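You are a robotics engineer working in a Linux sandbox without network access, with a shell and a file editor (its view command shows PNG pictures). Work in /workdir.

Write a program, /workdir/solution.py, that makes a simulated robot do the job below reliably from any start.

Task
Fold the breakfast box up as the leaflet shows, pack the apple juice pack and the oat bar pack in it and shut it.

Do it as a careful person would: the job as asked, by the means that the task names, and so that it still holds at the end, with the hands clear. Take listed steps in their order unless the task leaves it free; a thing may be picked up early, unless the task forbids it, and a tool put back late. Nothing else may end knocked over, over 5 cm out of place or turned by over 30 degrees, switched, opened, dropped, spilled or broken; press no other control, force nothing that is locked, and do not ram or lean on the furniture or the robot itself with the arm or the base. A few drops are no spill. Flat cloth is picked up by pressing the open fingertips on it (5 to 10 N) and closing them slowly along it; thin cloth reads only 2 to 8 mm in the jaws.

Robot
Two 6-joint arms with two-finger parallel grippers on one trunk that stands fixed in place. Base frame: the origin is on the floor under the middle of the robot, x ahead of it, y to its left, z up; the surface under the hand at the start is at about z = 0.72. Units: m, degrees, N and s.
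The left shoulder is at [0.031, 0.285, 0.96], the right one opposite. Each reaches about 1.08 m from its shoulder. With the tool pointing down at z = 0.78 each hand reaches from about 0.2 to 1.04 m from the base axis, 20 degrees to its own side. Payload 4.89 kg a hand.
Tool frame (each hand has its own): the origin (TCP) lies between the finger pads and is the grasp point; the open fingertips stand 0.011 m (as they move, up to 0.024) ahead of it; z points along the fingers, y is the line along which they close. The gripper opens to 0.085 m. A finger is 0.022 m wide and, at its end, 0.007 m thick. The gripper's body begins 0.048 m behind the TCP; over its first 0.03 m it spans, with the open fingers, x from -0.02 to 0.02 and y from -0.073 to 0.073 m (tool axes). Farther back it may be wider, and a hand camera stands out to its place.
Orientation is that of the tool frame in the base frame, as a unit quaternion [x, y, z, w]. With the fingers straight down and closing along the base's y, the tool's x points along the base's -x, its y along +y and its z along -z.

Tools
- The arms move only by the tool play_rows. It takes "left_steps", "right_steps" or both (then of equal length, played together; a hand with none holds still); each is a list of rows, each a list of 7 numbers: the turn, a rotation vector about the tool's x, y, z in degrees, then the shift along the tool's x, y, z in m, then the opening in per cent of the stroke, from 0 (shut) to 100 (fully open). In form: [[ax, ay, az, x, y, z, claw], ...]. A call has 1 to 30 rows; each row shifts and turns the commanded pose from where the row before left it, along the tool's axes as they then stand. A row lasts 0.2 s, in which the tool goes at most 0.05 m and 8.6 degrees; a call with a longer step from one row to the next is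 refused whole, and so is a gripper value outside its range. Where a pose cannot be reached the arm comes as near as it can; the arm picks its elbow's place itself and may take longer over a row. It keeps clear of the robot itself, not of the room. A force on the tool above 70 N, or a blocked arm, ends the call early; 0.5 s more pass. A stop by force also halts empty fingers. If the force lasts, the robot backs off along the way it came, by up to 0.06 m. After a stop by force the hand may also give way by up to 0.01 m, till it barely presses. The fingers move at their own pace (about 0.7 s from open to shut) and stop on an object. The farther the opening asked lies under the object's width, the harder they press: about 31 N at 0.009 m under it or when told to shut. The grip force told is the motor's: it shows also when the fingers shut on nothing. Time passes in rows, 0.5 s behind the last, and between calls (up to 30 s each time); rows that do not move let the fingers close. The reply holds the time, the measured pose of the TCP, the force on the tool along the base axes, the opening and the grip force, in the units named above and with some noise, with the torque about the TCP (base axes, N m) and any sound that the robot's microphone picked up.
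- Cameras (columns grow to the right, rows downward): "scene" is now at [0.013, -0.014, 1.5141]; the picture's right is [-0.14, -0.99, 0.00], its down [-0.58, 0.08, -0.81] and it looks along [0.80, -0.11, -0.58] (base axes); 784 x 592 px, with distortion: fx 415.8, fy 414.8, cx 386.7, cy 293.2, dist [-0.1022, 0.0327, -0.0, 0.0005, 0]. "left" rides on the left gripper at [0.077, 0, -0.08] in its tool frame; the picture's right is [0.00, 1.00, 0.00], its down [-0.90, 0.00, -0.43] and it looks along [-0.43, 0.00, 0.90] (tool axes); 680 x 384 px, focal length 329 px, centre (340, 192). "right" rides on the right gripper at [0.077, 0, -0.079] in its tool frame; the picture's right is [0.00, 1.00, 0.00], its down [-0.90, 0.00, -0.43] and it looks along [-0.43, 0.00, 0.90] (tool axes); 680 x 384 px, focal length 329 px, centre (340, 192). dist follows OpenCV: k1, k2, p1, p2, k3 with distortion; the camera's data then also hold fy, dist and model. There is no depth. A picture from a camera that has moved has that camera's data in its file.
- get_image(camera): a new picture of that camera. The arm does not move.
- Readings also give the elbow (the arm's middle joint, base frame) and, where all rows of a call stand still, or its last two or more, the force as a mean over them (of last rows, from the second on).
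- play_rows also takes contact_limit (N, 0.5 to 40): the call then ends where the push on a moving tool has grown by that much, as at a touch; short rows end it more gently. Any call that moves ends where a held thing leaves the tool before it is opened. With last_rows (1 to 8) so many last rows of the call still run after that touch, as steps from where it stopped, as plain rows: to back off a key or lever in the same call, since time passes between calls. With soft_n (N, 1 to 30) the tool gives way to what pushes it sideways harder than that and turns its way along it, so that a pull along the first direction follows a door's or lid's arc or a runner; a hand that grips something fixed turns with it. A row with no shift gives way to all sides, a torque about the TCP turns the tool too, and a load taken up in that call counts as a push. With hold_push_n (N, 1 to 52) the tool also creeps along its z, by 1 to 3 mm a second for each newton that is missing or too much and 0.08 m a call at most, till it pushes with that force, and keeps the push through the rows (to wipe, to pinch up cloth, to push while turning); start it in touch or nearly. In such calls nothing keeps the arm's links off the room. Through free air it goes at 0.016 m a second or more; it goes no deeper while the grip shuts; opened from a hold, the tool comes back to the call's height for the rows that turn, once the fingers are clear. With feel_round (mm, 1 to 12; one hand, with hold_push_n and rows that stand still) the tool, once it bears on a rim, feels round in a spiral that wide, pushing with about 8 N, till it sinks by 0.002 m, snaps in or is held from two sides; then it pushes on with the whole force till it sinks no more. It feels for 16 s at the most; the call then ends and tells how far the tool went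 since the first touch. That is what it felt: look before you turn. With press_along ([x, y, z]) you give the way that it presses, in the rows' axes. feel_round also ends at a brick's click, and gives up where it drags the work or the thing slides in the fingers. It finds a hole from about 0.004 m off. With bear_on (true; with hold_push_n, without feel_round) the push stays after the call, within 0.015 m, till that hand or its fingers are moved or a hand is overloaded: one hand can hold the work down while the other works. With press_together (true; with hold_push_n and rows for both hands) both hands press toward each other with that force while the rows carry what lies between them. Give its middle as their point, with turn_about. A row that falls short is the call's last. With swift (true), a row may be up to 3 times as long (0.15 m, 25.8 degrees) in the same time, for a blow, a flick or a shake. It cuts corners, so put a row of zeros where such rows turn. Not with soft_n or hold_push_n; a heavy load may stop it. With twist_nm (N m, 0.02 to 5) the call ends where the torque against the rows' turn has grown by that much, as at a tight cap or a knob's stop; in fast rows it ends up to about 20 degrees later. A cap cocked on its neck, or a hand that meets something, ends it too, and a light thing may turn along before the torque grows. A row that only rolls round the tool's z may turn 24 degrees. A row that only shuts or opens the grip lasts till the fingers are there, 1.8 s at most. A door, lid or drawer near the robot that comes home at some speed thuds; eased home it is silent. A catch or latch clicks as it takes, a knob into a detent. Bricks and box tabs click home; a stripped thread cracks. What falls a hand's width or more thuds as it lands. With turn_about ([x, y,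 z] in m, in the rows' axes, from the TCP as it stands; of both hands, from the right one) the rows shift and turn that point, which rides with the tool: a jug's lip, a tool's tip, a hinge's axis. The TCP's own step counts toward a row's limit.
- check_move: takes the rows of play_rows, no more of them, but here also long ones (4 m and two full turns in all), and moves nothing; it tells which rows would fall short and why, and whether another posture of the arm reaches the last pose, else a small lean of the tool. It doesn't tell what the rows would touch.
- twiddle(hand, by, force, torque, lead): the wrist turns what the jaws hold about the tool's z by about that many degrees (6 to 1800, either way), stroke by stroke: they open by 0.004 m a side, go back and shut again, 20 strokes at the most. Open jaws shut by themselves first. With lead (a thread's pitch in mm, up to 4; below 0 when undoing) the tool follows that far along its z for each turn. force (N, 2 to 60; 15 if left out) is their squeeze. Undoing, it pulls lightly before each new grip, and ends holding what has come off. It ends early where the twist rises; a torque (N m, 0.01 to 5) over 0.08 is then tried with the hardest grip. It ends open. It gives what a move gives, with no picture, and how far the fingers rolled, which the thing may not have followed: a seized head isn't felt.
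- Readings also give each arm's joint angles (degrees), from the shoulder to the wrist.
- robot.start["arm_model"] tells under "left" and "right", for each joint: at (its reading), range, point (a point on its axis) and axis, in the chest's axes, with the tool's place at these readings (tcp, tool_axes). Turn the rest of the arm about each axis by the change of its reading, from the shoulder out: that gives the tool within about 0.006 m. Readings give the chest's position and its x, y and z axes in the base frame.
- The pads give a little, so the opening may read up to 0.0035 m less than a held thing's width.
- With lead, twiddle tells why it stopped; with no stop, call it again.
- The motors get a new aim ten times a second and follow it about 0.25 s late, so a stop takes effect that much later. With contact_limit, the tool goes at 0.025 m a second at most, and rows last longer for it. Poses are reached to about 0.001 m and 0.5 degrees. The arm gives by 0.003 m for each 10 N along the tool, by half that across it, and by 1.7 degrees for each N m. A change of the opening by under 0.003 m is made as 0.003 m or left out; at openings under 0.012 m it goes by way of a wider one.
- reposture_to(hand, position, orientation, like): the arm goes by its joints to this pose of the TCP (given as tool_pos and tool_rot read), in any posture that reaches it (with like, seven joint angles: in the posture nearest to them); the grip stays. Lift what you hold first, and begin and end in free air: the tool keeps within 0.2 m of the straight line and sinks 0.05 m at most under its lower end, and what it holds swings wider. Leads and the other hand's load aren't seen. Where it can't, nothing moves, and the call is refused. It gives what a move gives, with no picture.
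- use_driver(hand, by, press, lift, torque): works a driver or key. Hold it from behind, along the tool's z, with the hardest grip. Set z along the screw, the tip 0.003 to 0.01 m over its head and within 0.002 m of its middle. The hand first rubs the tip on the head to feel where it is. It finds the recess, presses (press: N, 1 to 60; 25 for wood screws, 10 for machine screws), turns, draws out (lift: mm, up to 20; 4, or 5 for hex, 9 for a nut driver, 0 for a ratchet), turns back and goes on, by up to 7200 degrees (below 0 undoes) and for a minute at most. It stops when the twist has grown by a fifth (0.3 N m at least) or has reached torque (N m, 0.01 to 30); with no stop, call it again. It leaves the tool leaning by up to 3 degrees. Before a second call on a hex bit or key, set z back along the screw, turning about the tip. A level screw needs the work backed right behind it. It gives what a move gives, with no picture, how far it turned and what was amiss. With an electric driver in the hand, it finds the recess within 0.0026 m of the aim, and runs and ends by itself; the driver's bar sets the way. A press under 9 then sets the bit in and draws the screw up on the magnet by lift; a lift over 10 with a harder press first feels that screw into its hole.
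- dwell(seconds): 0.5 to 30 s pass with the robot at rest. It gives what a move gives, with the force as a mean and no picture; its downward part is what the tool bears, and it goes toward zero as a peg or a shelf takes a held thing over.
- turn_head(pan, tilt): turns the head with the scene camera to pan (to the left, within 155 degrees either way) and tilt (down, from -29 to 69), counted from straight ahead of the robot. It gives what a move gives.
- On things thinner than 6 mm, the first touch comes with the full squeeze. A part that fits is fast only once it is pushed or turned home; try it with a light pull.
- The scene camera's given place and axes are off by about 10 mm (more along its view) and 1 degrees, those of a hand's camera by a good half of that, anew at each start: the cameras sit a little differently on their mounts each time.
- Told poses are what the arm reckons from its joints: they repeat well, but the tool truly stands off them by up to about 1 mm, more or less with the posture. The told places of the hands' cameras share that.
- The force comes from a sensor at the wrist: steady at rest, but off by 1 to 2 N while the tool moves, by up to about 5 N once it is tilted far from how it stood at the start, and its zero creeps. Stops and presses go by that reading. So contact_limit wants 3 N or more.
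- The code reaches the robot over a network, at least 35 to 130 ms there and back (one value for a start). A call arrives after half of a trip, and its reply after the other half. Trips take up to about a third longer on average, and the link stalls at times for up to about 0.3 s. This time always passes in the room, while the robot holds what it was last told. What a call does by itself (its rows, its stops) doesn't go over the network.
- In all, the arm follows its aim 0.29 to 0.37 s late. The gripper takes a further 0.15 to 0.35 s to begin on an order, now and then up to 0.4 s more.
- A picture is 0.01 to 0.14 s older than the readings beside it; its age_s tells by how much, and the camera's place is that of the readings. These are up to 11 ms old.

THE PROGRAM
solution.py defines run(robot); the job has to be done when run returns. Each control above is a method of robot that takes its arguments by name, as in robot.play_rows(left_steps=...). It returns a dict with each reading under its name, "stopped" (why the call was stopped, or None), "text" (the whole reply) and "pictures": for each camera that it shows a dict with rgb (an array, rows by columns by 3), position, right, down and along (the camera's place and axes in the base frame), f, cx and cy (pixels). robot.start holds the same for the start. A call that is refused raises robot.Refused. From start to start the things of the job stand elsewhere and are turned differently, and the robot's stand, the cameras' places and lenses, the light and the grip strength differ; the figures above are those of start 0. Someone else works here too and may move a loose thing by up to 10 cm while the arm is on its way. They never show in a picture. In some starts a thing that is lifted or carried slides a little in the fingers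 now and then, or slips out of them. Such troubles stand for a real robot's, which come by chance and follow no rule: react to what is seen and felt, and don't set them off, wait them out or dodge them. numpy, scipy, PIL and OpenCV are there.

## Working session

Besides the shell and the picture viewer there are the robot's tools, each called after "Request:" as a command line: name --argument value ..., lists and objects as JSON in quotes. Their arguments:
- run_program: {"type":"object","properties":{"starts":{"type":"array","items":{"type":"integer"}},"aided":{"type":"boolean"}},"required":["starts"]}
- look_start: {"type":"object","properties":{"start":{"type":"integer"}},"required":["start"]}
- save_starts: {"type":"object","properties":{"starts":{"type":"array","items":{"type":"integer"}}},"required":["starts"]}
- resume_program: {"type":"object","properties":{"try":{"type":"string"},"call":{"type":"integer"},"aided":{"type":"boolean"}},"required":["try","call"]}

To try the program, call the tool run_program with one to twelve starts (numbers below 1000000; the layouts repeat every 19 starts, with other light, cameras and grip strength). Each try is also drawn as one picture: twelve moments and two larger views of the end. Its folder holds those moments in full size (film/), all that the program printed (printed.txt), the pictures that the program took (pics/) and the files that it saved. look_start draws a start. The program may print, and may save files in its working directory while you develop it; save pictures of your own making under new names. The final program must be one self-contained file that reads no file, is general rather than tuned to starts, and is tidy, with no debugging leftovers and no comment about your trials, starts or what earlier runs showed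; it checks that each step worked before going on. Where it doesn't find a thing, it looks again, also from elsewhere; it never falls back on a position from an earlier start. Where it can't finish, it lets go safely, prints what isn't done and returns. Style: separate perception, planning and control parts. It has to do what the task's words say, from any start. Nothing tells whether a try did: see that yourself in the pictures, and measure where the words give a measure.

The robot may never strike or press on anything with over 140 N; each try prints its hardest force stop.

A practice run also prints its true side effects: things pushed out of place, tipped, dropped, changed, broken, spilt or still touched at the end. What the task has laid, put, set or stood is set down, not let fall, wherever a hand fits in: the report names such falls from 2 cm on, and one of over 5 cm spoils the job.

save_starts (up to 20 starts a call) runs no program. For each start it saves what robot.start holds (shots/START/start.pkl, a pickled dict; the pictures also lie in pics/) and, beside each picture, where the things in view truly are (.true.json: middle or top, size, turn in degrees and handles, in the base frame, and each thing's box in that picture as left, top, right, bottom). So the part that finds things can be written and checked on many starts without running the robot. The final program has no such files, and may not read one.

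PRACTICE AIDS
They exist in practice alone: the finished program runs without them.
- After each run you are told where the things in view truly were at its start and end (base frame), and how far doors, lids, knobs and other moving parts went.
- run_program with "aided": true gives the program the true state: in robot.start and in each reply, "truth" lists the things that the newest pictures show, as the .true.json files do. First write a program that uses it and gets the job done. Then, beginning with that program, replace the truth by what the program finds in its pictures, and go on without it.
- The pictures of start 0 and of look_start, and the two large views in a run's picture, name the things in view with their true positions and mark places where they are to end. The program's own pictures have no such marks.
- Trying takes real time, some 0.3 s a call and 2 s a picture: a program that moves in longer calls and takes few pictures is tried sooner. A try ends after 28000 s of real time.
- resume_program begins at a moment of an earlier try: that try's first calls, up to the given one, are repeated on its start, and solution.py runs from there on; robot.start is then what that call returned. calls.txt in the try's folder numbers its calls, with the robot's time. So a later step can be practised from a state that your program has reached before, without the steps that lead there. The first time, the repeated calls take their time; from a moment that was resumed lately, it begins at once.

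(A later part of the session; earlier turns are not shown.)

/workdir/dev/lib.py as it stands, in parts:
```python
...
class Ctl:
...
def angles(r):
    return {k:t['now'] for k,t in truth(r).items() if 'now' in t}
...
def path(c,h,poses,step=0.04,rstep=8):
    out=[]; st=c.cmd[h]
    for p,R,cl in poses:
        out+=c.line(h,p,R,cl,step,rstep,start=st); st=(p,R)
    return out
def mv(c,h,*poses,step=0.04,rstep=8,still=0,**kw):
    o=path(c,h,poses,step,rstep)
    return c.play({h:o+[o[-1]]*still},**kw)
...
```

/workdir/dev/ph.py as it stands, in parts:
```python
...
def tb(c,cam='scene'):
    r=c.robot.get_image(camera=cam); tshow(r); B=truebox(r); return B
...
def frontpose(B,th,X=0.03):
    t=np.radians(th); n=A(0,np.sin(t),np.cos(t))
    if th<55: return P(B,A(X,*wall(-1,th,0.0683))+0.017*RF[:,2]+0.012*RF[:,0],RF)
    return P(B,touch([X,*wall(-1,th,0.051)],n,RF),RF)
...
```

```bash
cd /workdir && cat dev/lib.py && cat dev/ph.py && cat solution.py && ls runs
```

```text
import numpy as np, time, os, sys
from scipy.spatial.transform import Rotation as Rot
np.set_printoptions(precision=4,suppress=True,linewidth=200)
def rx(a): return Rot.from_euler('x',a,degrees=True).as_matrix()
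def ry(a): return Rot.from_euler('y',a,degrees=True).as_matrix()
def rz(a): return Rot.from_euler('z',a,degrees=True).as_matrix()
DOWN=np.diag([-1.,1,-1])
A=lambda *x: np.array(x,float)
class Ctl:
    def __init__(s,robot):
        s.robot=robot; s.last=robot.start; s.cmd={}; s.claw={}
        for h in ('left','right'):
            s.sync(h); s.claw[h]=float(np.clip(s.last[h+'_width']/0.085*100,0,100))
            if s.claw[h]<2: s.claw[h]=0.
            if s.claw[h]>98: s.claw[h]=100.
    def meas(s,h): return np.array(s.last[h+'_tool_pos']),Rot.from_quat(s.last[h+'_tool_rot']).as_matrix()
    def sync(s,h): s.cmd[h]=s.meas(h)
    def rows(s,h,poses):
        p,R=s.cmd[h]; out=[]
        for q,Q,c in poses:
            out.append([*map(float,Rot.from_matrix(R.T@Q).as_rotvec(degrees=True)),*map(float,R.T@(q-p)),float(c)])
            p,R=q,Q
        return out
    def play(s,paths,**kw):
        n=max(len(v) for v in paths.values())
        paths={h:v+[v[-1]]*(n-len(v)) for h,v in paths.items()}
        for i in range(0,n,30):
            a={h+'_steps':s.rows(h,v[i:i+30]) for h,v in paths.items()}
            s.last=s.robot.play_rows(**a,**kw)
            for h,v in paths.items():
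                q,Q,c=v[i:i+30][-1]; s.cmd[h]=(q,Q); s.claw[h]=c
            for l in s.last['text'].split('\n'):
                if l.split(':')[0] not in s.last and not l.startswith('stopped'): print('  NOTE',l)
            for k in s.last:
                if 'sound' in k or 'hear' in k: print('  SOUND',k,s.last[k])
            if s.last['stopped']:
                ('as much as was asked' in s.last['stopped']) or print('  STOP',s.last['stopped'][:140])
                for h in paths: s.sync(h)
                return False
            if 'short' in s.last['text']:
                print('  SHORT',[l[:200] for l in s.last['text'].split('\n') if 'short' in l])
                for h in paths: s.sync(h)
                return False
        return True
    def line(s,h,q,Q=None,claw=None,step=0.04,rstep=8,start=None,n=None):
        p,R=start or s.cmd[h]; Q=R if Q is None else Q; q=np.array(q,float)
        c=s.claw[h] if claw is None else claw
        w=Rot.from_matrix(R.T@Q).as_rotvec()
        n=n or max(1,int(np.ceil(max(np.linalg.norm(q-p)/step,np.degrees(np.linalg.norm(w))/rstep))))
        return [(p+(q-p)*t,R@Rot.from_rotvec(w*t).as_matrix(),c) for t in np.arange(1,n+1)/n]
    def go(s,h,q,Q=None,claw=None,step=0.04,rstep=8,**kw):
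        return s.play({h:s.line(h,q,Q,claw,step,rstep)},**kw)
    def show(s,h,tag=''):
        p,R=s.meas(h); q,Q=s.cmd[h]
        print(f"{tag} t={s.last['t']} {h} p={p} err={(p-q)*1000} rot={np.degrees(Rot.from_matrix(R@Q.T).magnitude()):.1f} F={s.last[h+'_wrist_force']} w={s.last[h+'_width']} j={s.last[h+'_joint angles']}")
def truth(r):
    return {t['name'].replace('breakfast box ',''):t for t in r['truth']} if isinstance(r.get('truth'),list) else {t['name'].replace('breakfast box ',''):t for t in r['truth']['things']}
def angles(r):
    return {k:t['now'] for k,t in truth(r).items() if 'now' in t}
TIP=0.0237
def ori(z,x):
    z=np.array(z,float); z/=np.linalg.norm(z); x=np.array(x,float); x=x-z*(x@z); x/=np.linalg.norm(x)
    return np.column_stack([x,np.cross(z,x),z])
class Box:
    def __init__(s,c,yaw): s.o=A(c[0],c[1],0.72); s.R=rz(yaw)
    def p(s,*v): return s.o+s.R@A(*v)
    def pose(s,pt,R,tool=(0,0,TIP)):
        Q=s.R@R; return s.o+s.R@A(*pt)-Q@A(*tool),Q
    def inv(s,p): return s.R.T@(A(*p)-s.o)
def truebox(r):
    T=truth(r); b=T['breakfast box']; yaw=b['yaw']
    if 'left inner wall' in T and 'right inner wall' in T and abs(T['left outer wall']['now'])<2:
        v=A(*T['right inner wall']['handles'][0])-T['left inner wall']['handles'][0]; yaw=np.degrees(np.arctan2(v[1],v[0]))
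    return Box(b['centre'],yaw)
def tshow(r):
    b=truth(r).get('breakfast box',{})
    print('   box',b.get('centre'),b.get('yaw'),b.get('tilt'),{''.join(w[0] for w in k.split()):round(v) for k,v in angles(r).items()})
def tshow(r):
    b=truth(r).get('breakfast box',{})
    print('   box',b.get('centre'),b.get('yaw'),b.get('tilt'),' '.join(''.join(w[0] for w in k.split())+f'={v:.0f}' for k,v in sorted(angles(r).items()) if abs(v)>0.5))
def _show(s,h,tag=''):
    p,R=s.meas(h); q,Q=s.cmd[h]
    print(f"{tag} t={s.last['t']} {h[0]} p={p} e={((p-q)*1000).round(1)} r={np.degrees(Rot.from_matrix(R@Q.T).magnitude()):.1f} F={s.last[h+'_wrist_force']} w={s.last[h+'_width']}")
Ctl.show=_show

def hold(c,B,h,pt,R,claw=0,tool=(0,0,TIP),force=20):
    c.go(h,*B.pose([pt[0],pt[1],0.015],R,tool),claw=claw)
    c.go(h,*B.pose([pt[0],pt[1],-0.002],R,tool),step=0.004,contact_limit=4)
    c.last=c.robot.play_rows(**{h+'_steps':[[0]*6+[claw]]*5},hold_push_n=force,bear_on=True,press_along=list(c.cmd[h][1].T@A(0,0,-1))); c.sync(h); c.show(h,'hold')

def tipz(claw): return 0.0237-0.013*(claw/100)**2.5
def P(B,pt,R,claw=0,tool=None):
    return (*B.pose(pt,R,tool if tool is not None else (0,0,tipz(claw))),claw)
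def path(c,h,poses,step=0.04,rstep=8):
    out=[]; st=c.cmd[h]
    for p,R,cl in poses:
        out+=c.line(h,p,R,cl,step,rstep,start=st); st=(p,R)
    return out
def mv(c,h,*poses,step=0.04,rstep=8,still=0,**kw):
    o=path(c,h,poses,step,rstep)
    return c.play({h:o+[o[-1]]*still},**kw)
def press(c,h,force=20,n=4):
    c.last=c.robot.play_rows(**{h+'_steps':[[0]*6+[c.claw[h]]]*n},hold_push_n=force,bear_on=True,press_along=list(c.cmd[h][1].T@A(0,0,-1))); c.sync(h)
def release(c,h,dz=0.02):
    c.go(h,c.cmd[h][0]+[0,0,dz]); c.sync(h)
def hold(c,B,h,pt,R,force=25):
    mv(c,h,P(B,[pt[0],pt[1],0.015],R))
    mv(c,h,P(B,[pt[0],pt[1],0.0],R),step=0.004,contact_limit=4)
    press(c,h,force); c.show(h,'hold')
def snap(c,*cams):
    for k in cams: tshow(c.robot.get_image(camera=k))
_play=Ctl.play
from lib import *
D=ori([0,0,-1],[0,-1,0])
def tb(c,cam='scene'):
    r=c.robot.get_image(camera=cam); tshow(r); B=truebox(r); return B
def drag(c,B,G,pts=((-0.13,0.02),(0.13,0.02))):
    H=('left','right')
    c.play({h:path(c,h,[P(B,[*p,0.015],D)])+path(c,h,[P(B,[*p,0.015],D)])[-1:] for h,p in zip(H,pts)})
    c.play({h:path(c,h,[P(B,[*p,0.0],D)],0.004) for h,p in zip(H,pts)})
    G2=Box(B.o+(G.o-B.o)*1.15,-90)
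    c.play({h:c.line(h,*P(G2,[*p,0.0],D),n=int(np.linalg.norm(G2.o-B.o)/0.01)+2) for h,p in zip(H,pts)})
    c.play({h:path(c,h,[P(G2,[*p,0.03],D)]) for h,p in zip(H,pts)})
def corner(th,k=0.5,extra=0.012):
    a=np.radians(th); b=a*(1+k); return A(0.059+0.069*np.cos(a)+(0.1145+extra)*np.cos(b),0.069*np.sin(a)+(0.1145+extra)*np.sin(b))
R1=ry(55)@D
RL=rx(15)@ry(-25)@ori([0,0,-1],[-1,0,0])
def seesaw(c,B):
    c.play({'left':path(c,'left',[P(B,[-0.0,-0.078,0.03],RL)]),'right':path(c,'right',[P(B,[0.13,0.1,0.12],D),P(B,[0.13,0.262,0.075],R1)])})
    mv(c,'left',P(B,[0,-0.078,0.009],RL))
    mv(c,'left',P(B,[0,-0.078,-0.0125],RL),step=0.003); c.show('left'); tshow(c.last)
    mv(c,'right',P(B,[0.06,0.25,0.075],R1),P(B,[0.06,0.238,0.075],R1))
    mv(c,'left',P(B,[0,-0.078,0.012],RL),step=0.003); tshow(c.last)
    mv(c,'left',P(B,[0,-0.078,0.04],RL),P(B,[-0.045,-0.01,0.04],RL),P(B,[-0.045,-0.01,0.025],RL)); snap(c,'scene')
    mv(c,'left',P(B,[-0.045,-0.01,0.006],RL),step=0.003); c.show('left'); tshow(c.last)
    press(c,'left',25); c.show('left'); tshow(c.last)
def turn(c,h,pivot,axis,deg,n):
    p,R=c.cmd[h]; out=[]
    for t in np.arange(1,n+1)/n:
        Q=Rot.from_rotvec(A(*axis)*np.radians(deg*t)).as_matrix(); out.append((pivot+Q@(p-pivot),Q@R,c.claw[h]))
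    return out
def seesaw(c,B,edge):
    RC=ori([0,0,-1],[-1,0,0]); cl=50
    c.play({'left':path(c,'left',[P(B,[-0.03,-0.029,0.02],RC,cl)]),'right':path(c,'right',[P(B,[0.13,0.1,0.12],D),P(B,[0.12,0.262,0.055],R1)])})
    mv(c,'left',P(B,[-0.03,-0.029,0.001],RC,cl),step=0.004); c.show('left')
    press(c,'left',12,3); c.show('left'); tshow(c.last)
    piv=B.p(0,edge,0); ax=B.R[:,0]
    c.play({'left':turn(c,'left',piv,ax,22,6)},hold_push_n=12,bear_on=True); c.show('left'); tshow(c.last)
    mv(c,'right',P(B,[0.06,0.246,0.05],R1)); tshow(c.last)
    c.play({'left':turn(c,'left',piv,ax,-22,6)},hold_push_n=25,bear_on=True); c.show('left'); c.show('right'); tshow(c.last)
def wall(sg,th,r,off=0.0015):
    t=np.radians(th); return sg*(0.059+r*np.cos(t)+off*np.sin(t)),0.0015+r*np.sin(t)-off*np.cos(t)
RB=rz(8)@R1
def backpose(B,th,X=0.06):
    t=np.radians(th); rho=np.interp(th,[80,112],[0.19,0.105])
    off=0.0015+0.011*np.sin(t)+(0.026*np.cos(t) if th<90 else -0.0055*np.cos(t))
    return P(B,[X,*wall(1,th,rho,off)],RB)
def back2(c,B):
    mv(c,'right',*[backpose(B,t) for t in (80,65,50,38)]); snap(c,'scene')
    RC=c.cmd['left'][1]
    release(c,'left',0.03)
    H=rx(46)@D
    mv(c,'left',P(B,[0,-0.01,0.035],H,60),P(B,[0,-0.01,0.015],H,60))
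    mv(c,'left',P(B,[0,-0.01,0.009],H,60),step=0.003); c.show('left')
    press(c,'left',25); c.show('left'); B=tb(c)
    for ths in ((50,60,70,80,88),(96,104,112),(118,123),(127,)):
        mv(c,'right',*[backpose(B,t) for t in ths],step=0.03); c.show('right'); tshow(c.last)
    c.robot.dwell(seconds=2.5); snap(c,'scene')
    mv(c,'right',*[backpose(B,t) for t in (118,108,98,88,78,66)],P(B,[0.13,0.16,0.17],RB),step=0.04); snap(c,'scene')
    return B

def touch(pt,n,R,claw=0,back=0.0):
    """box-frame pose whose foremost fingertip corner lies in the plane through pt with normal n"""
    n=A(*n); n=n/np.linalg.norm(n); w=0.0425*claw/100+0.0065
    lead=abs(n@R[:,0])*0.011+abs(n@R[:,1])*w
    return A(*pt)-n*(lead+back)
RF=ry(10)@rx(35)@D
def frontpose(B,th,X=0.03):
    t=np.radians(th); n=A(0,np.sin(t),np.cos(t))
    if th<55: return P(B,A(X,*wall(-1,th,0.0683))+0.017*RF[:,2]+0.012*RF[:,0],RF)
    return P(B,touch([X,*wall(-1,th,0.051)],n,RF),RF)
def front(c,B):
    mv(c,'left',(c.cmd['left'][0]+[0,0,0.03],c.cmd['left'][1],c.claw['left']+6)); c.sync('left')
    H=rx(3)@ry(-22)@D
    p,R,_=frontpose(B,0)
    c.play({'left':path(c,'left',[P(B,[-0.025,0.032,0.04],H,0),P(B,[-0.025,0.032,0.012],H,0)]),'right':path(c,'right',[P(B,[0.22,0.0,0.17],ry(30)@D),P(B,[0.06,-0.15,0.06],RF),(p-0.04*R[:,2]+0.005*R[:,0],R,0),(p+0.005*R[:,0],R,0)])})
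    mv(c,'left',P(B,[-0.025,0.032,0.003],H,0),step=0.003)
    press(c,'left',25); c.show('left'); B=tb(c)
    for ths in (range(0,41,10),range(50,91,10),(100,110,118,125),(130,135),(140,145),(150,155)):
        mv(c,'right',*[frontpose(B,t) for t in ths],step=0.03); c.show('right'); tshow(c.last)
    c.robot.dwell(seconds=2.5); snap(c,'scene')
    mv(c,'right',*[frontpose(B,t) for t in (145,130,115,100,85,70)],P(B,[0.06,-0.13,0.09],RF)); snap(c,'scene','right')
import sys,os,time,pickle
sys.path.insert(0,'/workdir/dev')
from ph import *
def run(robot):
    c=Ctl(robot)
    B=tb(c)
    front(c,B)
002_start0
003_start17
004_start17
005_start17
006_start17
007_start17
008_start17
009_start17
010_start17
011_start17
012_start17
013_start17
014_start17
015_start17
016_start17
017_start17
018_start17
019_start17
020_start17
021_start17
022_start17
```

```bash
cd /workdir && cat dev/model.py && cat dev/mont.py && tail -20 runs/022_start17/calls.txt && cat runs/022_start17/printed.txt | tail -40
```

```text
import numpy as np, pickle, cv2
from scipy.spatial.transform import Rotation as Rot
from lib import *
S17=pickle.load(open('/workdir/shots/17/start.pkl','rb'))
AM=S17['arm_model']; CH=A(0,0,0.96)
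def fk(h,q):
    m=AM[h]; R=np.eye(3); t=np.zeros(3); pts=[]; axs=[]
    for i in range(7):
        p=A(*m['point'][i]); a=A(*m['axis'][i])
        pts.append(R@p+t+CH); axs.append(R@a)
        if i==2: continue
        Q=Rot.from_rotvec(a/np.linalg.norm(a)*np.radians(q[i]-m['at'][i])).as_matrix()
        t=t+R@(p-Q@p); R=R@Q
    return R@A(*m['tcp'])+t+CH, R@np.array(m['tool_axes']).T, np.array(pts), np.array(axs)
def ik(h,p,R,q):
    q=np.array(q,float); rng=np.array(AM[h]['range'])
    for it in range(60):
        P,Q,pts,axs=fk(h,q)
        e=np.r_[p-P,0.3*Rot.from_matrix(R@Q.T).as_rotvec()]
        if np.linalg.norm(e)<1e-4: break
        J=np.vstack([np.cross(axs,P-pts).T,0.3*axs.T])
        d=J.T@np.linalg.solve(J@J.T+1e-4*np.eye(6),e)
        d*=min(1,0.2/np.abs(d).max())
        q=np.clip(q+np.degrees(d),rng[:,0],rng[:,1])
    return q,np.linalg.norm(e)
def mir(P): return [(-x,y) for x,y in P][::-1]
EAR=[(90,62),(140,62),(144,65.5),(144,109.5),(119,123.3),(90,125.3)]
WING=[(82,130),(92,131.5),(102,135),(112,142),(122,152),(133,167),(142.5,181),(142.5,214),(82,235)]
rect=lambda a,b,c,d:[(a,c),(b,c),(b,d),(a,d)]
PAN={'floor':(None,None,None,rect(-93.2,93.2,-59,59)),
 'fw':('floor',(0,-59),(-1,0),rect(-90,90,-127.3,-59)),
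 'bw':('floor',(0,59),(1,0),rect(-90,90,59,128)),
 'l':('bw',(0,128),(1,0),rect(-82,82,128,242.5)),
 'tf':('l',(0,242.5),(1,0),[(-78,242.5),(78,242.5),(78,290),(66,304),(-66,304),(-78,290)])}
for s,n in ((1,'r'),(-1,'l')):
    m=(lambda P:P) if s>0 else mir
    PAN[n+'fe']=('fw',(89.9*s,0),(0,-s),m([(x,-y) for x,y in EAR]))
    PAN[n+'be']=('bw',(89.9*s,0),(0,-s),m(EAR))
    PAN[n+'ow']=('floor',(93.2*s,0),(0,-s),m(rect(93.2,162.3,-60.2,60.2)))
    PAN[n+'wt']=(n+'ow',(162.3*s,0),(0,-s),m(rect(162.3,169.1,-57,57)))
    PAN[n+'iw']=(n+'wt',(169.1*s,0),(0,-s),m([(169.1,-56.5),(234,-53),(234,53),(169.1,56.5)]))
    PAN[n+'lw']=('l',(82*s,0),(0,-s),m(WING))
def frames(ang):
    F={}
    for k,(par,piv,ax,_) in PAN.items():
        if par is None: F[k]=(np.eye(3),A(0,0,0.0015)); continue
        R,t=F[par]; Q=Rot.from_rotvec(A(*ax,0)*np.radians(ang.get(k,0))).as_matrix(); p=A(*piv,0)/1000
        F[k]=(R@Q,t+R@(p-Q@p))
    return F
def cbox(x,y,z,d=3):
    g=[np.linspace(a,b,max(2,int(abs(b-a)/d)+1)) for a,b in (x,y,z)]
    P=np.stack(np.meshgrid(*g,indexing='ij'),-1); m=np.ones(P.shape[:3],bool); m[1:-1,1:-1,1:-1]=False
    return P[m]
def tip(claw): w=claw/100; return 0.0237-0.013*w**2.5
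def cyl(c,a,r,l0,l1,d=10):
    a=A(*a); u=np.cross(a,[0.3,0.5,0.8]); u/=np.linalg.norm(u); v=np.cross(a,u)
    th=np.linspace(0,2*np.pi,int(6.3*r/d)); L=np.linspace(l0,l1,int(abs(l1-l0)/d)+2)
    return (A(*c)+L[:,None,None]*a+r*(np.cos(th)[:,None]*u+np.sin(th)[:,None]*v)).reshape(-1,3)
def gripper(claw):
    w=85*claw/100/2; T=tip(claw)*1000; out=62+11*claw/100; P={}
    for s,n in ((1,'+'),(-1,'-')):
        P['pad'+n]=cbox((-11,11),(s*w,s*(w+6.5)),(T-37.5,T),2)
        P['fing'+n]=cbox((-9,9),(s*(w+6.5),s*(w+13)),(T-45,T-6.5))
        L=[]
        for t in np.linspace(0,1,12):
            z=(T-43)*(1-t)-65*t; y=(w+15)*(1-t)+out*t; yi=(w+1)*(1-t)+10*t
            xx=13.5 if z>-35 else 17.5 if z>-60 else 20
            L.append(cbox((-xx,xx),(s*yi,s*y),(z,z-0.1),5))
        P['link'+n]=np.vstack(L)
    P['palm']=np.vstack([cbox((-20,20),(-out,out),(-85,-65),6),cbox((-20,20),(-35,35),(-103,-50),6),cyl((0,0,0),(0,0,1),37.5,-200,-103)])
    P['cam']=np.vstack([cbox((65,98),(-16,16),(-117,-85),6),cbox((37,65),(-12,12),(-125,-110),6),cbox((-55,-35),(-18,18),(-122,-85),6)])
    P['wrist']=cyl((0,0,0),(0,0,1),42,-300,-200)
    return {k:v/1000 for k,v in P.items()}
def pdist(P,poly):
    a=np.array(poly,float)/1000; b=np.roll(a,-1,0); d=b-a; q=P[:,None,:2]-a
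    t=np.clip((q*d).sum(-1)/(d*d).sum(-1),0,1); D=np.linalg.norm(q-t[...,None]*d,axis=-1).min(1)
    cr=d[:,0]*q[...,1]-d[:,1]*q[...,0]; ins=(cr>=0).all(1)|(cr<=0).all(1)
    return np.hypot(np.where(ins,0,D),np.maximum(abs(P[:,2])-0.0015,0))
def clear(ang,p,R,claw,lim=8,edge=-0.038):
    F=frames(ang); out=[]
    for g,P in gripper(claw).items():
        W=P@R.T+p
        for k,(Q,t) in F.items():
            d=pdist((W-t)@Q,PAN[k][3]).min()*1000
            if d<lim: out.append((round(d),g,k))
        d=np.hypot(np.maximum(W[:,2],0),np.maximum(edge-W[:,1],0)).min()*1000
        if d<lim: out.append((round(d),g,'table'))
    return ' '.join(f'{g}/{k}:{d}' for d,g,k in sorted(out))
def draw(ang,hands,views=((0,0),(90,0),(0,90),(35,30)),sc=900,size=400,c=(0.03,0.04,0.09)):
    F=frames(ang); ims=[]
    for az,el in views:
        V=rx(el)@rz(-az); im=np.full((size,size,3),255,np.uint8); items=[]
        pr=lambda P:((np.atleast_2d(P)-c)@V.T)
        px=lambda P:np.c_[size/2+P[:,0]*sc,size/2-P[:,2]*sc].astype(np.int32)
        cv2.polylines(im,[px(pr(np.array([(-.3,-.038,0),(.3,-.038,0),(.3,.35,0),(-.3,.35,0)])))],True,(150,150,150))
        for k,(Q,t) in F.items():
            P=pr(np.c_[np.array(PAN[k][3])/1000,np.zeros(len(PAN[k][3]))]@Q.T+t); o=im.copy()
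            cv2.fillPoly(o,[px(P)],(120,180,220)); im=cv2.addWeighted(im,.7,o,.3,0); cv2.polylines(im,[px(P)],True,(0,60,120))
        for (p,R,claw),col in zip(hands,((200,0,0),(0,0,200))):
            for u,v in px(pr(np.vstack(list(gripper(claw).values()))@R.T+p)):
                if 0<=u<size and 0<=v<size: im[v,u]=col
        ims.append(im)
    return np.hstack(ims)
def at(pt,R,claw=0,tool=None):
    return A(*pt)-R@A(*(tool if tool is not None else (0,0,tip(claw)))),R,claw
def reach(h,poses,B,q=None):
    q=AM[h]['at'] if q is None else q; p0,R0,_,_=fk(h,q); res=[]
    for p,R,_ in poses:
        p=B.o+B.R@p; R=B.R@R; w=Rot.from_matrix(R0.T@R).as_rotvec(); n=int(np.linalg.norm(w)/0.2+np.linalg.norm(p-p0)/0.08)+1; worst=0
        for t in np.arange(1,n+1)/n:
            q,e=ik(h,p0+(p-p0)*t,R0@Rot.from_rotvec(w*t).as_matrix(),q); worst=max(worst,e)
        p0,R0=p,R; res.append((q.copy(),worst))
    return res
if __name__=='__main__':
    print(AM['left']['point'],AM['left']['range'])
    s=pickle.load(open('/workdir/shots/13/start.pkl','rb'))
    for h in ('left','right'):
        p,R,pts,ax=fk(h,s[h+'_joint angles']); print(p,s[h+'_tool_pos'],R.round(2).tolist(),pts[3],s[h+'_elbow'])
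    q,e=ik('right',A(0.885,-0.0036,0.8236),rz(-90)@ori([0,0,-1],[0,-1,0]),AM['right']['at']); print(q,e)
from scipy.spatial import cKDTree
def hh(a,b):
    X=np.vstack(list(gripper(a[2]).values()))@a[1].T+a[0]; Y=np.vstack(list(gripper(b[2]).values()))@b[1].T+b[0]
    return round(cKDTree(X).query(Y)[0].min()*1000)
def review(items,B=Box((0.487,0),-90),pic=True,**kw):
    ims=[]
    for ang,L,R in items:
        print(ang,'\n   L',clear(ang,*L,lim=6),'\n   R',clear(ang,*R,lim=6),'| hh',hh(L,R))
        if pic: ims.append(draw(ang,[L,R],**kw))
    for k,h in ((1,'left'),(2,'right')):
        for x in (0.487,0.60):
            r=reach(h,[i[k] for i in items],Box((x,0),-90))
            print(h,x,' '.join(('!' if e>1e-3 else '')+str(q[[0,1,3,4,5,6]].round().astype(int).tolist()).replace(' ','') for q,e in r))
    if pic: cv2.imwrite('/workdir/tmp/a.png',np.vstack(ims))
import sys,glob,os
from PIL import Image, ImageDraw
run=sys.argv[1]
run=sorted(glob.glob(f'/workdir/runs/{run}*'))[-1]
fs=sorted(f for f in glob.glob(run+'/pics/*.png') if not os.path.basename(f).startswith('000'))
sel=sys.argv[2] if len(sys.argv)>2 else ':'
fs=eval(f'fs[{sel}]') if ':' in sel else [fs[int(i)] for i in sel.split(',')]
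cols=int(sys.argv[3]) if len(sys.argv)>3 else 2
crop=eval(sys.argv[4]) if len(sys.argv)>4 else (242,200,542,370)
ims=[]
for f in fs:
    im=Image.open(f).convert('RGB')
    if 'scene' in f: im=im.crop(crop).resize((680,384),Image.LANCZOS)
    else: im=im.rotate(180)
    ImageDraw.Draw(im).text((4,4),os.path.basename(f),fill=(255,255,0))
    ims.append(im)
rows=(len(ims)+cols-1)//cols
W=Image.new('RGB',(680*cols,384*rows))
for i,im in enumerate(ims): W.paste(im,((i%cols)*680,(i//cols)*384))
W.save('/workdir/tmp/a.png'); print([os.path.basename(f) for f in fs])
32 48.5 s dwell
33 48.6 s get_image
34 51.4 s play_rows
35 51.5 s get_image
36 53.0 s play_rows
37 57.0 s play_rows
38 58.5 s play_rows
39 60.0 s play_rows
40 60.1 s get_image
41 61.9 s play_rows
42 63.6 s play_rows
43 65.1 s play_rows
44 66.2 s play_rows
45 67.3 s play_rows
46 68.5 s play_rows
47 71.6 s dwell
48 71.7 s get_image
49 74.9 s play_rows
50 75.0 s get_image
51 75.2 s get_image
   box [0.486, -0.001, 0.721] -89.0 0 bw=64 l=1
 t=60.0 l p=[0.5158 0.034  0.7453] e=[0. 0. 0.] r=0.0 F=[-5.2, 1.9, 24.8] w=0.0
   box [0.486, -0.001, 0.721] -89.0 0 bw=64 l=1
 t=61.9 r p=[ 0.3587 -0.0336  0.7632] e=[-1.9 -0.6  0.3] r=0.4 F=[-4.1, 0.0, -0.5] w=0.0
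   box [0.487, -0.001, 0.721] -89.0 0 bw=64 fw=38 l=1
 t=63.6 r p=[ 0.4028 -0.0358  0.7919] e=[-0.7  0.   0.3] r=0.5 F=[-2.9, 0.9, 0.0] w=0.0
   box [0.488, -0.002, 0.721] -88.0 0 bw=63 fw=87 l=1
 t=65.1 r p=[ 0.4374 -0.0352  0.7866] e=[-1.   0.   0.8] r=0.4 F=[-3.1, 1.7, 1.8] w=0.0
   box [0.488, -0.002, 0.721] -88.0 0 bw=63 fw=121 l=1
 t=66.2 r p=[ 0.4467 -0.0352  0.7815] e=[-0.3 -0.1  1.8] r=0.3 F=[-1.5, 2.2, 3.9] w=0.0
   box [0.488, -0.002, 0.721] -88.0 0 bw=63 fw=131 l=1
 t=67.3 r p=[ 0.4528 -0.0349  0.775 ] e=[-1.5  0.   3.1] r=0.2 F=[-4.1, -0.6, 8.6] w=0.0
   box [0.488, -0.002, 0.721] -88.0 0 bw=63 fw=139 lfe=-8 l=1 rfe=-8
 t=68.5 r p=[ 0.4562 -0.0349  0.7705] e=[-2.2 -0.   4.4] r=0.3 F=[-6.3, -0.6, 12.1] w=0.0
   box [0.488, -0.002, 0.721] -88.0 0 bw=63 fw=145 lfe=-21 l=1 rfe=-21
   box [0.488, -0.002, 0.721] -88.0 0 bw=63 fw=146 lfe=-26 l=1 rfe=-26
   box [0.488, -0.002, 0.721] -88.0 0 bw=63 fw=83 lfe=-10 l=1 rfe=-10
   box [0.488, -0.002, 0.721] -88.0 0 bw=63 fw=83 lfe=-10 l=1 rfe=-10
```

View /workdir/tmp/leaf.png

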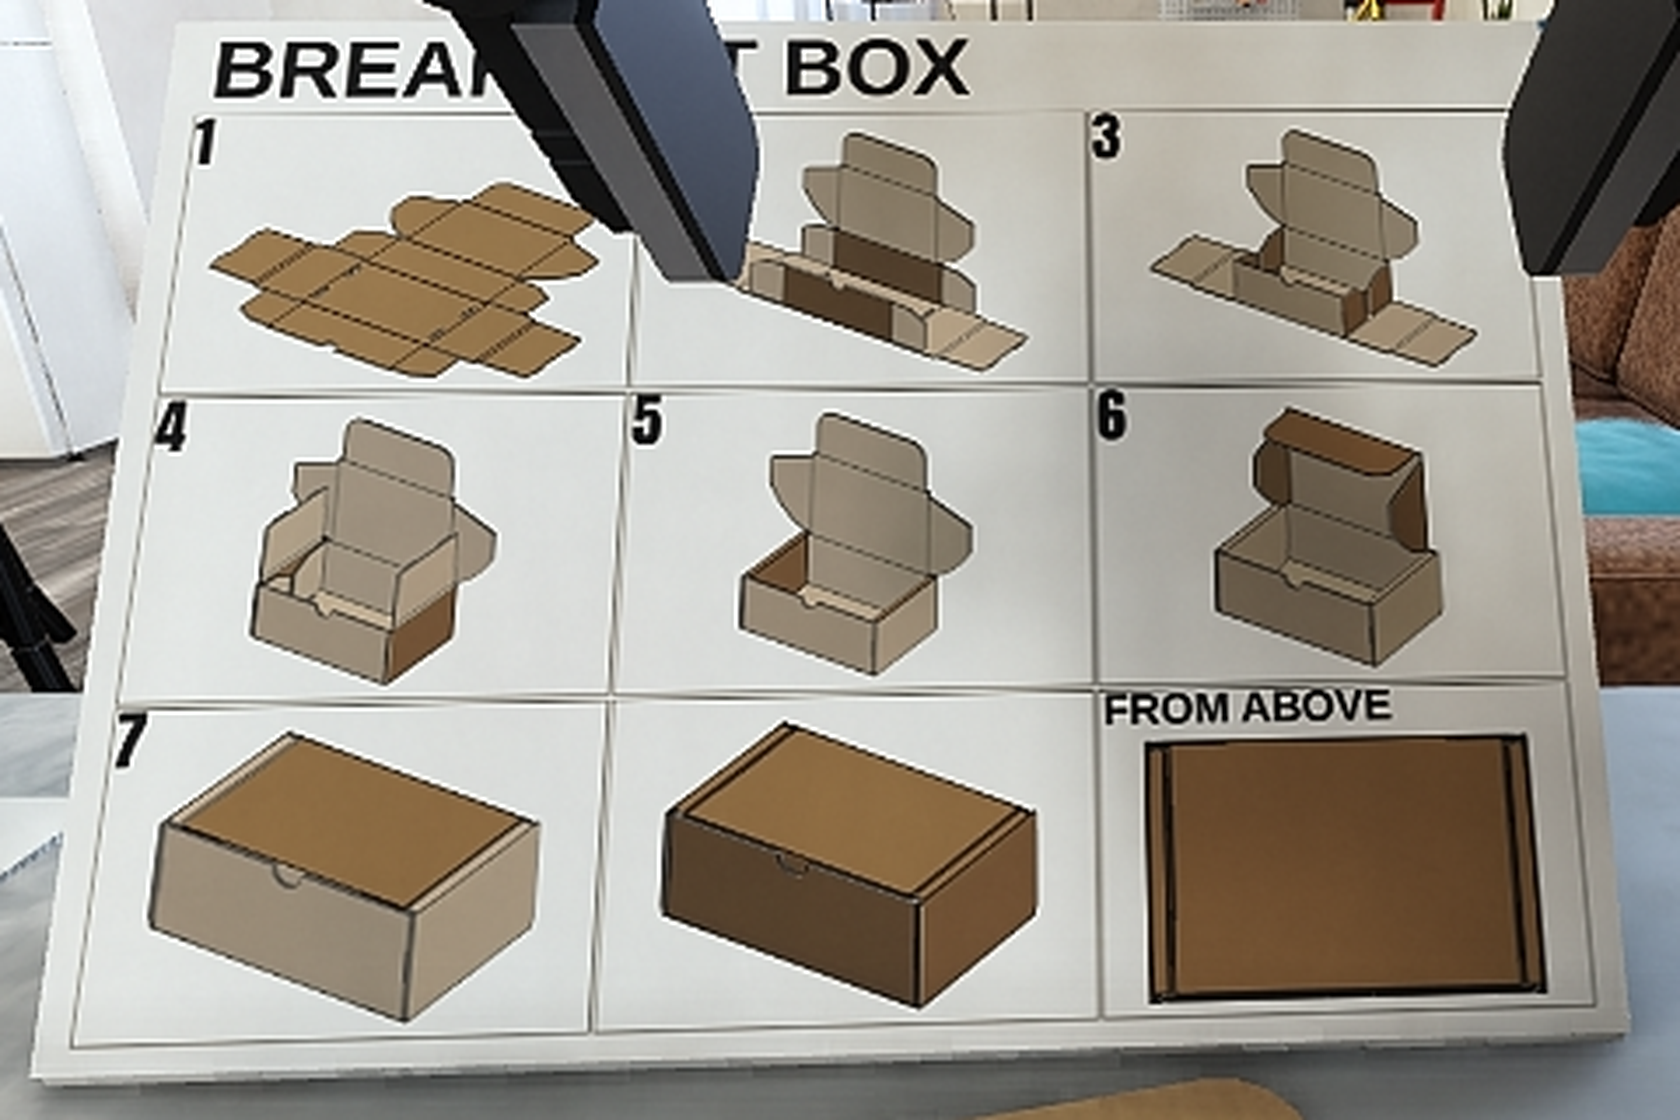

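```bash
cd /workdir && cat > solution.py <<'E'
import sys,os,time,pickle
sys.path.insert(0,'/workdir/dev')
from ph import *
def run(robot):
    c=Ctl(robot)
    B=tb(c)
    def a(tag): 
        r=c.robot.dwell(seconds=0.5); print(tag,r['t'],angles(r).get('front wall'),r['right_wrist_force'])
    for dw in (0.5,4,25):
        mv(c,'right',*[frontpose(B,t) for t in (100,110,118,125,130,135)],step=0.03); a('at')
        r=c.robot.dwell(seconds=dw); a('after %s'%dw)
        mv(c,'right',*[frontpose(B,t) for t in (125,110,95,80,62)]); a('rest')
        mv(c,'right',*[frontpose(B,t) for t in (75,90)])
    mv(c,'right',*[frontpose(B,t) for t in (75,62)]); c.robot.dwell(seconds=20); a('later')
E
```

```text
(no output)
```

Request:
resume_program --try "022_start17" --call 42 --aided true

```text
start 17: the program ran to its end; ended at 142 s after 25 calls; force stops 0; side effects: togo is still touched; picture: runs/023_start17/film.png
truly, at the start (base frame, m): breakfast box middle [0.597, 0.054, 0.721], turned -90.0 degrees; apple juice pack middle [0.688, 0.334, 0.736], turned 81.0 degrees; breakfast box inside top [0.601, 0.054, 0.723], turned -90.0 degrees; oat bar pack middle [0.837, -0.156, 0.729], turned 22.0 degrees; green hopper middle [0.64, 0.515, 0.767], turned -83.0 degrees; breakfast box right inner wall middle [0.596, -0.149, 0.721], turned to 0.0 degrees (shut 90.0, open 0.0); breakfast box right wall top middle [0.596, -0.112, 0.721], turned to 0.0 degrees (shut 90.0, open 0.0); hopper lid middle [0.535, 0.5, 0.733], turned -80.0 degrees; breakfast box left inner wall middle [0.598, 0.257, 0.721], turned to 0.0 degrees (shut 90.0, open 0.0); breakfast box right outer wall middle [0.596, -0.074, 0.721], turned to -0.0 degrees (shut 90.0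, open 0.0); chute middle [0.63, 0.62, 0.762], turned -85.0 degrees; breakfast box left wall top middle [0.598, 0.22, 0.721], turned to 0.0 degrees (shut 90.0, open 0.0); breakfast box right back ear middle [0.688, -0.063, 0.721], turned to 0.0 degrees (shut 90.0, open 0.0); breakfast box right front ear middle [0.504, -0.062, 0.721], turned to -0.0 degrees (shut 90.0, open 0.0); paddle wheel middle [0.531, 0.603, 0.738], turned 8.0 degrees; breakfast box left outer wall middle [0.598, 0.182, 0.721], turned to -0.0 degrees (shut 90.0, open 0.0)
truly, at the end (base frame, m): breakfast box middle [0.488, -0.002, 0.721], turned -88.0 degrees; apple juice pack middle [0.688, 0.334, 0.736], turned 81.0 degrees; breakfast box inside top [0.492, -0.002, 0.723], turned -88.0 degrees; oat bar pack middle [0.837, -0.156, 0.729], turned 22.0 degrees; breakfast box back wall middle [0.563, 0.0, 0.752], turned to 63.3 degrees (shut 90.0, open 0.0); breakfast box front wall middle [0.423, -0.004, 0.755], turned to 79.2 degrees (shut 90.0, open 0.0); breakfast box left back ear middle [0.559, 0.117, 0.751], turned to 0.0 degrees (shut 90.0, open 0.0); breakfast box right front ear middle [0.427, -0.12, 0.754], turned to -0.0 degrees (shut 90.0, open 0.0); breakfast box left outer wall middle [0.485, 0.126, 0.721], turned to 0.0 degrees (shut 90.0, open 0.0); breakfast box left front ear middle [0.42, 0.113, 0.754], turned to -0.0 degrees (shut 90.0, open 0.0); breakfast box lid middle [0.603, 0.002, 0.835], turned to 0.8 degrees (shut 90.0, open 0.0); breakfast box left wall top middle [0.484, 0.164, 0.722], turned to 0.1 degrees (shut 90.0, open 0.0); breakfast box left lid wing middle [0.6, 0.109, 0.835], turned to 0.0 degrees (shut 90.0, open 0.0); breakfast box right outer wall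 middle [0.492, -0.13, 0.721], turned to -0.0 degrees (shut 90.0, open 0.0); breakfast box right back ear middle [0.566, -0.116, 0.751], turned to 0.0 degrees (shut 90.0, open 0.0); breakfast box left inner wall middle [0.482, 0.201, 0.722], turned to -0.0 degrees (shut 90.0, open 0.0)
truly, parts that move: breakfast box right inner wall turns from 90 (shut) to 0 (open) degrees: 0 at the start, 0 to 0 on the way, 0 at the end; breakfast box right wall top turns from 90 (shut) to 0 (open) degrees: 0 at the start, 0 to 0.1 on the way, 0.1 at the end; breakfast box left inner wall turns from 90 (shut) to 0 (open) degrees: 0 at the start, 0 to 0 on the way, -0 at the end; breakfast box right outer wall turns from 90 (shut) to 0 (open) degrees: -0 at the start, -0 to -0 on the way, -0 at the end; breakfast box left wall top turns from 90 (shut) to 0 (open) degrees: 0 at the start, 0 to 0.1 on the way, 0.1 at the end; breakfast box right back ear turns from 90 (shut) to 0 (open) degrees: 0 at the start, 0 to 0 on the way, 0 at the end; breakfast box right front ear turns from 90 (shut) to 0 (open) degrees: -0 at the start, -0 to -0 on the way, -0 at the end; breakfast box left outer wall turns from 90 (shut) to 0 (open) degrees: -0 at the start, -0 to -0 on the way, 0 at the end
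   box [0.488, -0.002, 0.721] -88.0 0 bw=63 fw=87 l=1
at 66.8 133.5 [-1.6, 0.7, 3.6]
after 0.5 69.1 133.5 [-1.1, 0.6, 3.6]
rest 71.9 75.3 [0.5, 1.0, 1.7]
at 76.2 133.9 [-1.1, 1.2, 3.1]
after 4 81.9 133.9 [-1.0, 1.0, 3.0]
rest 84.7 79.1 [0.5, -0.1, 1.7]
at 88.9 133.7 [-2.0, 1.4, 1.7]
after 25 115.6 133.6 [-1.7, 1.4, 2.4]
rest 118.5 79.2 [0.9, 0.4, 1.3]
later 142.4 79.2 [0.2, 0.9, 1.9]
```

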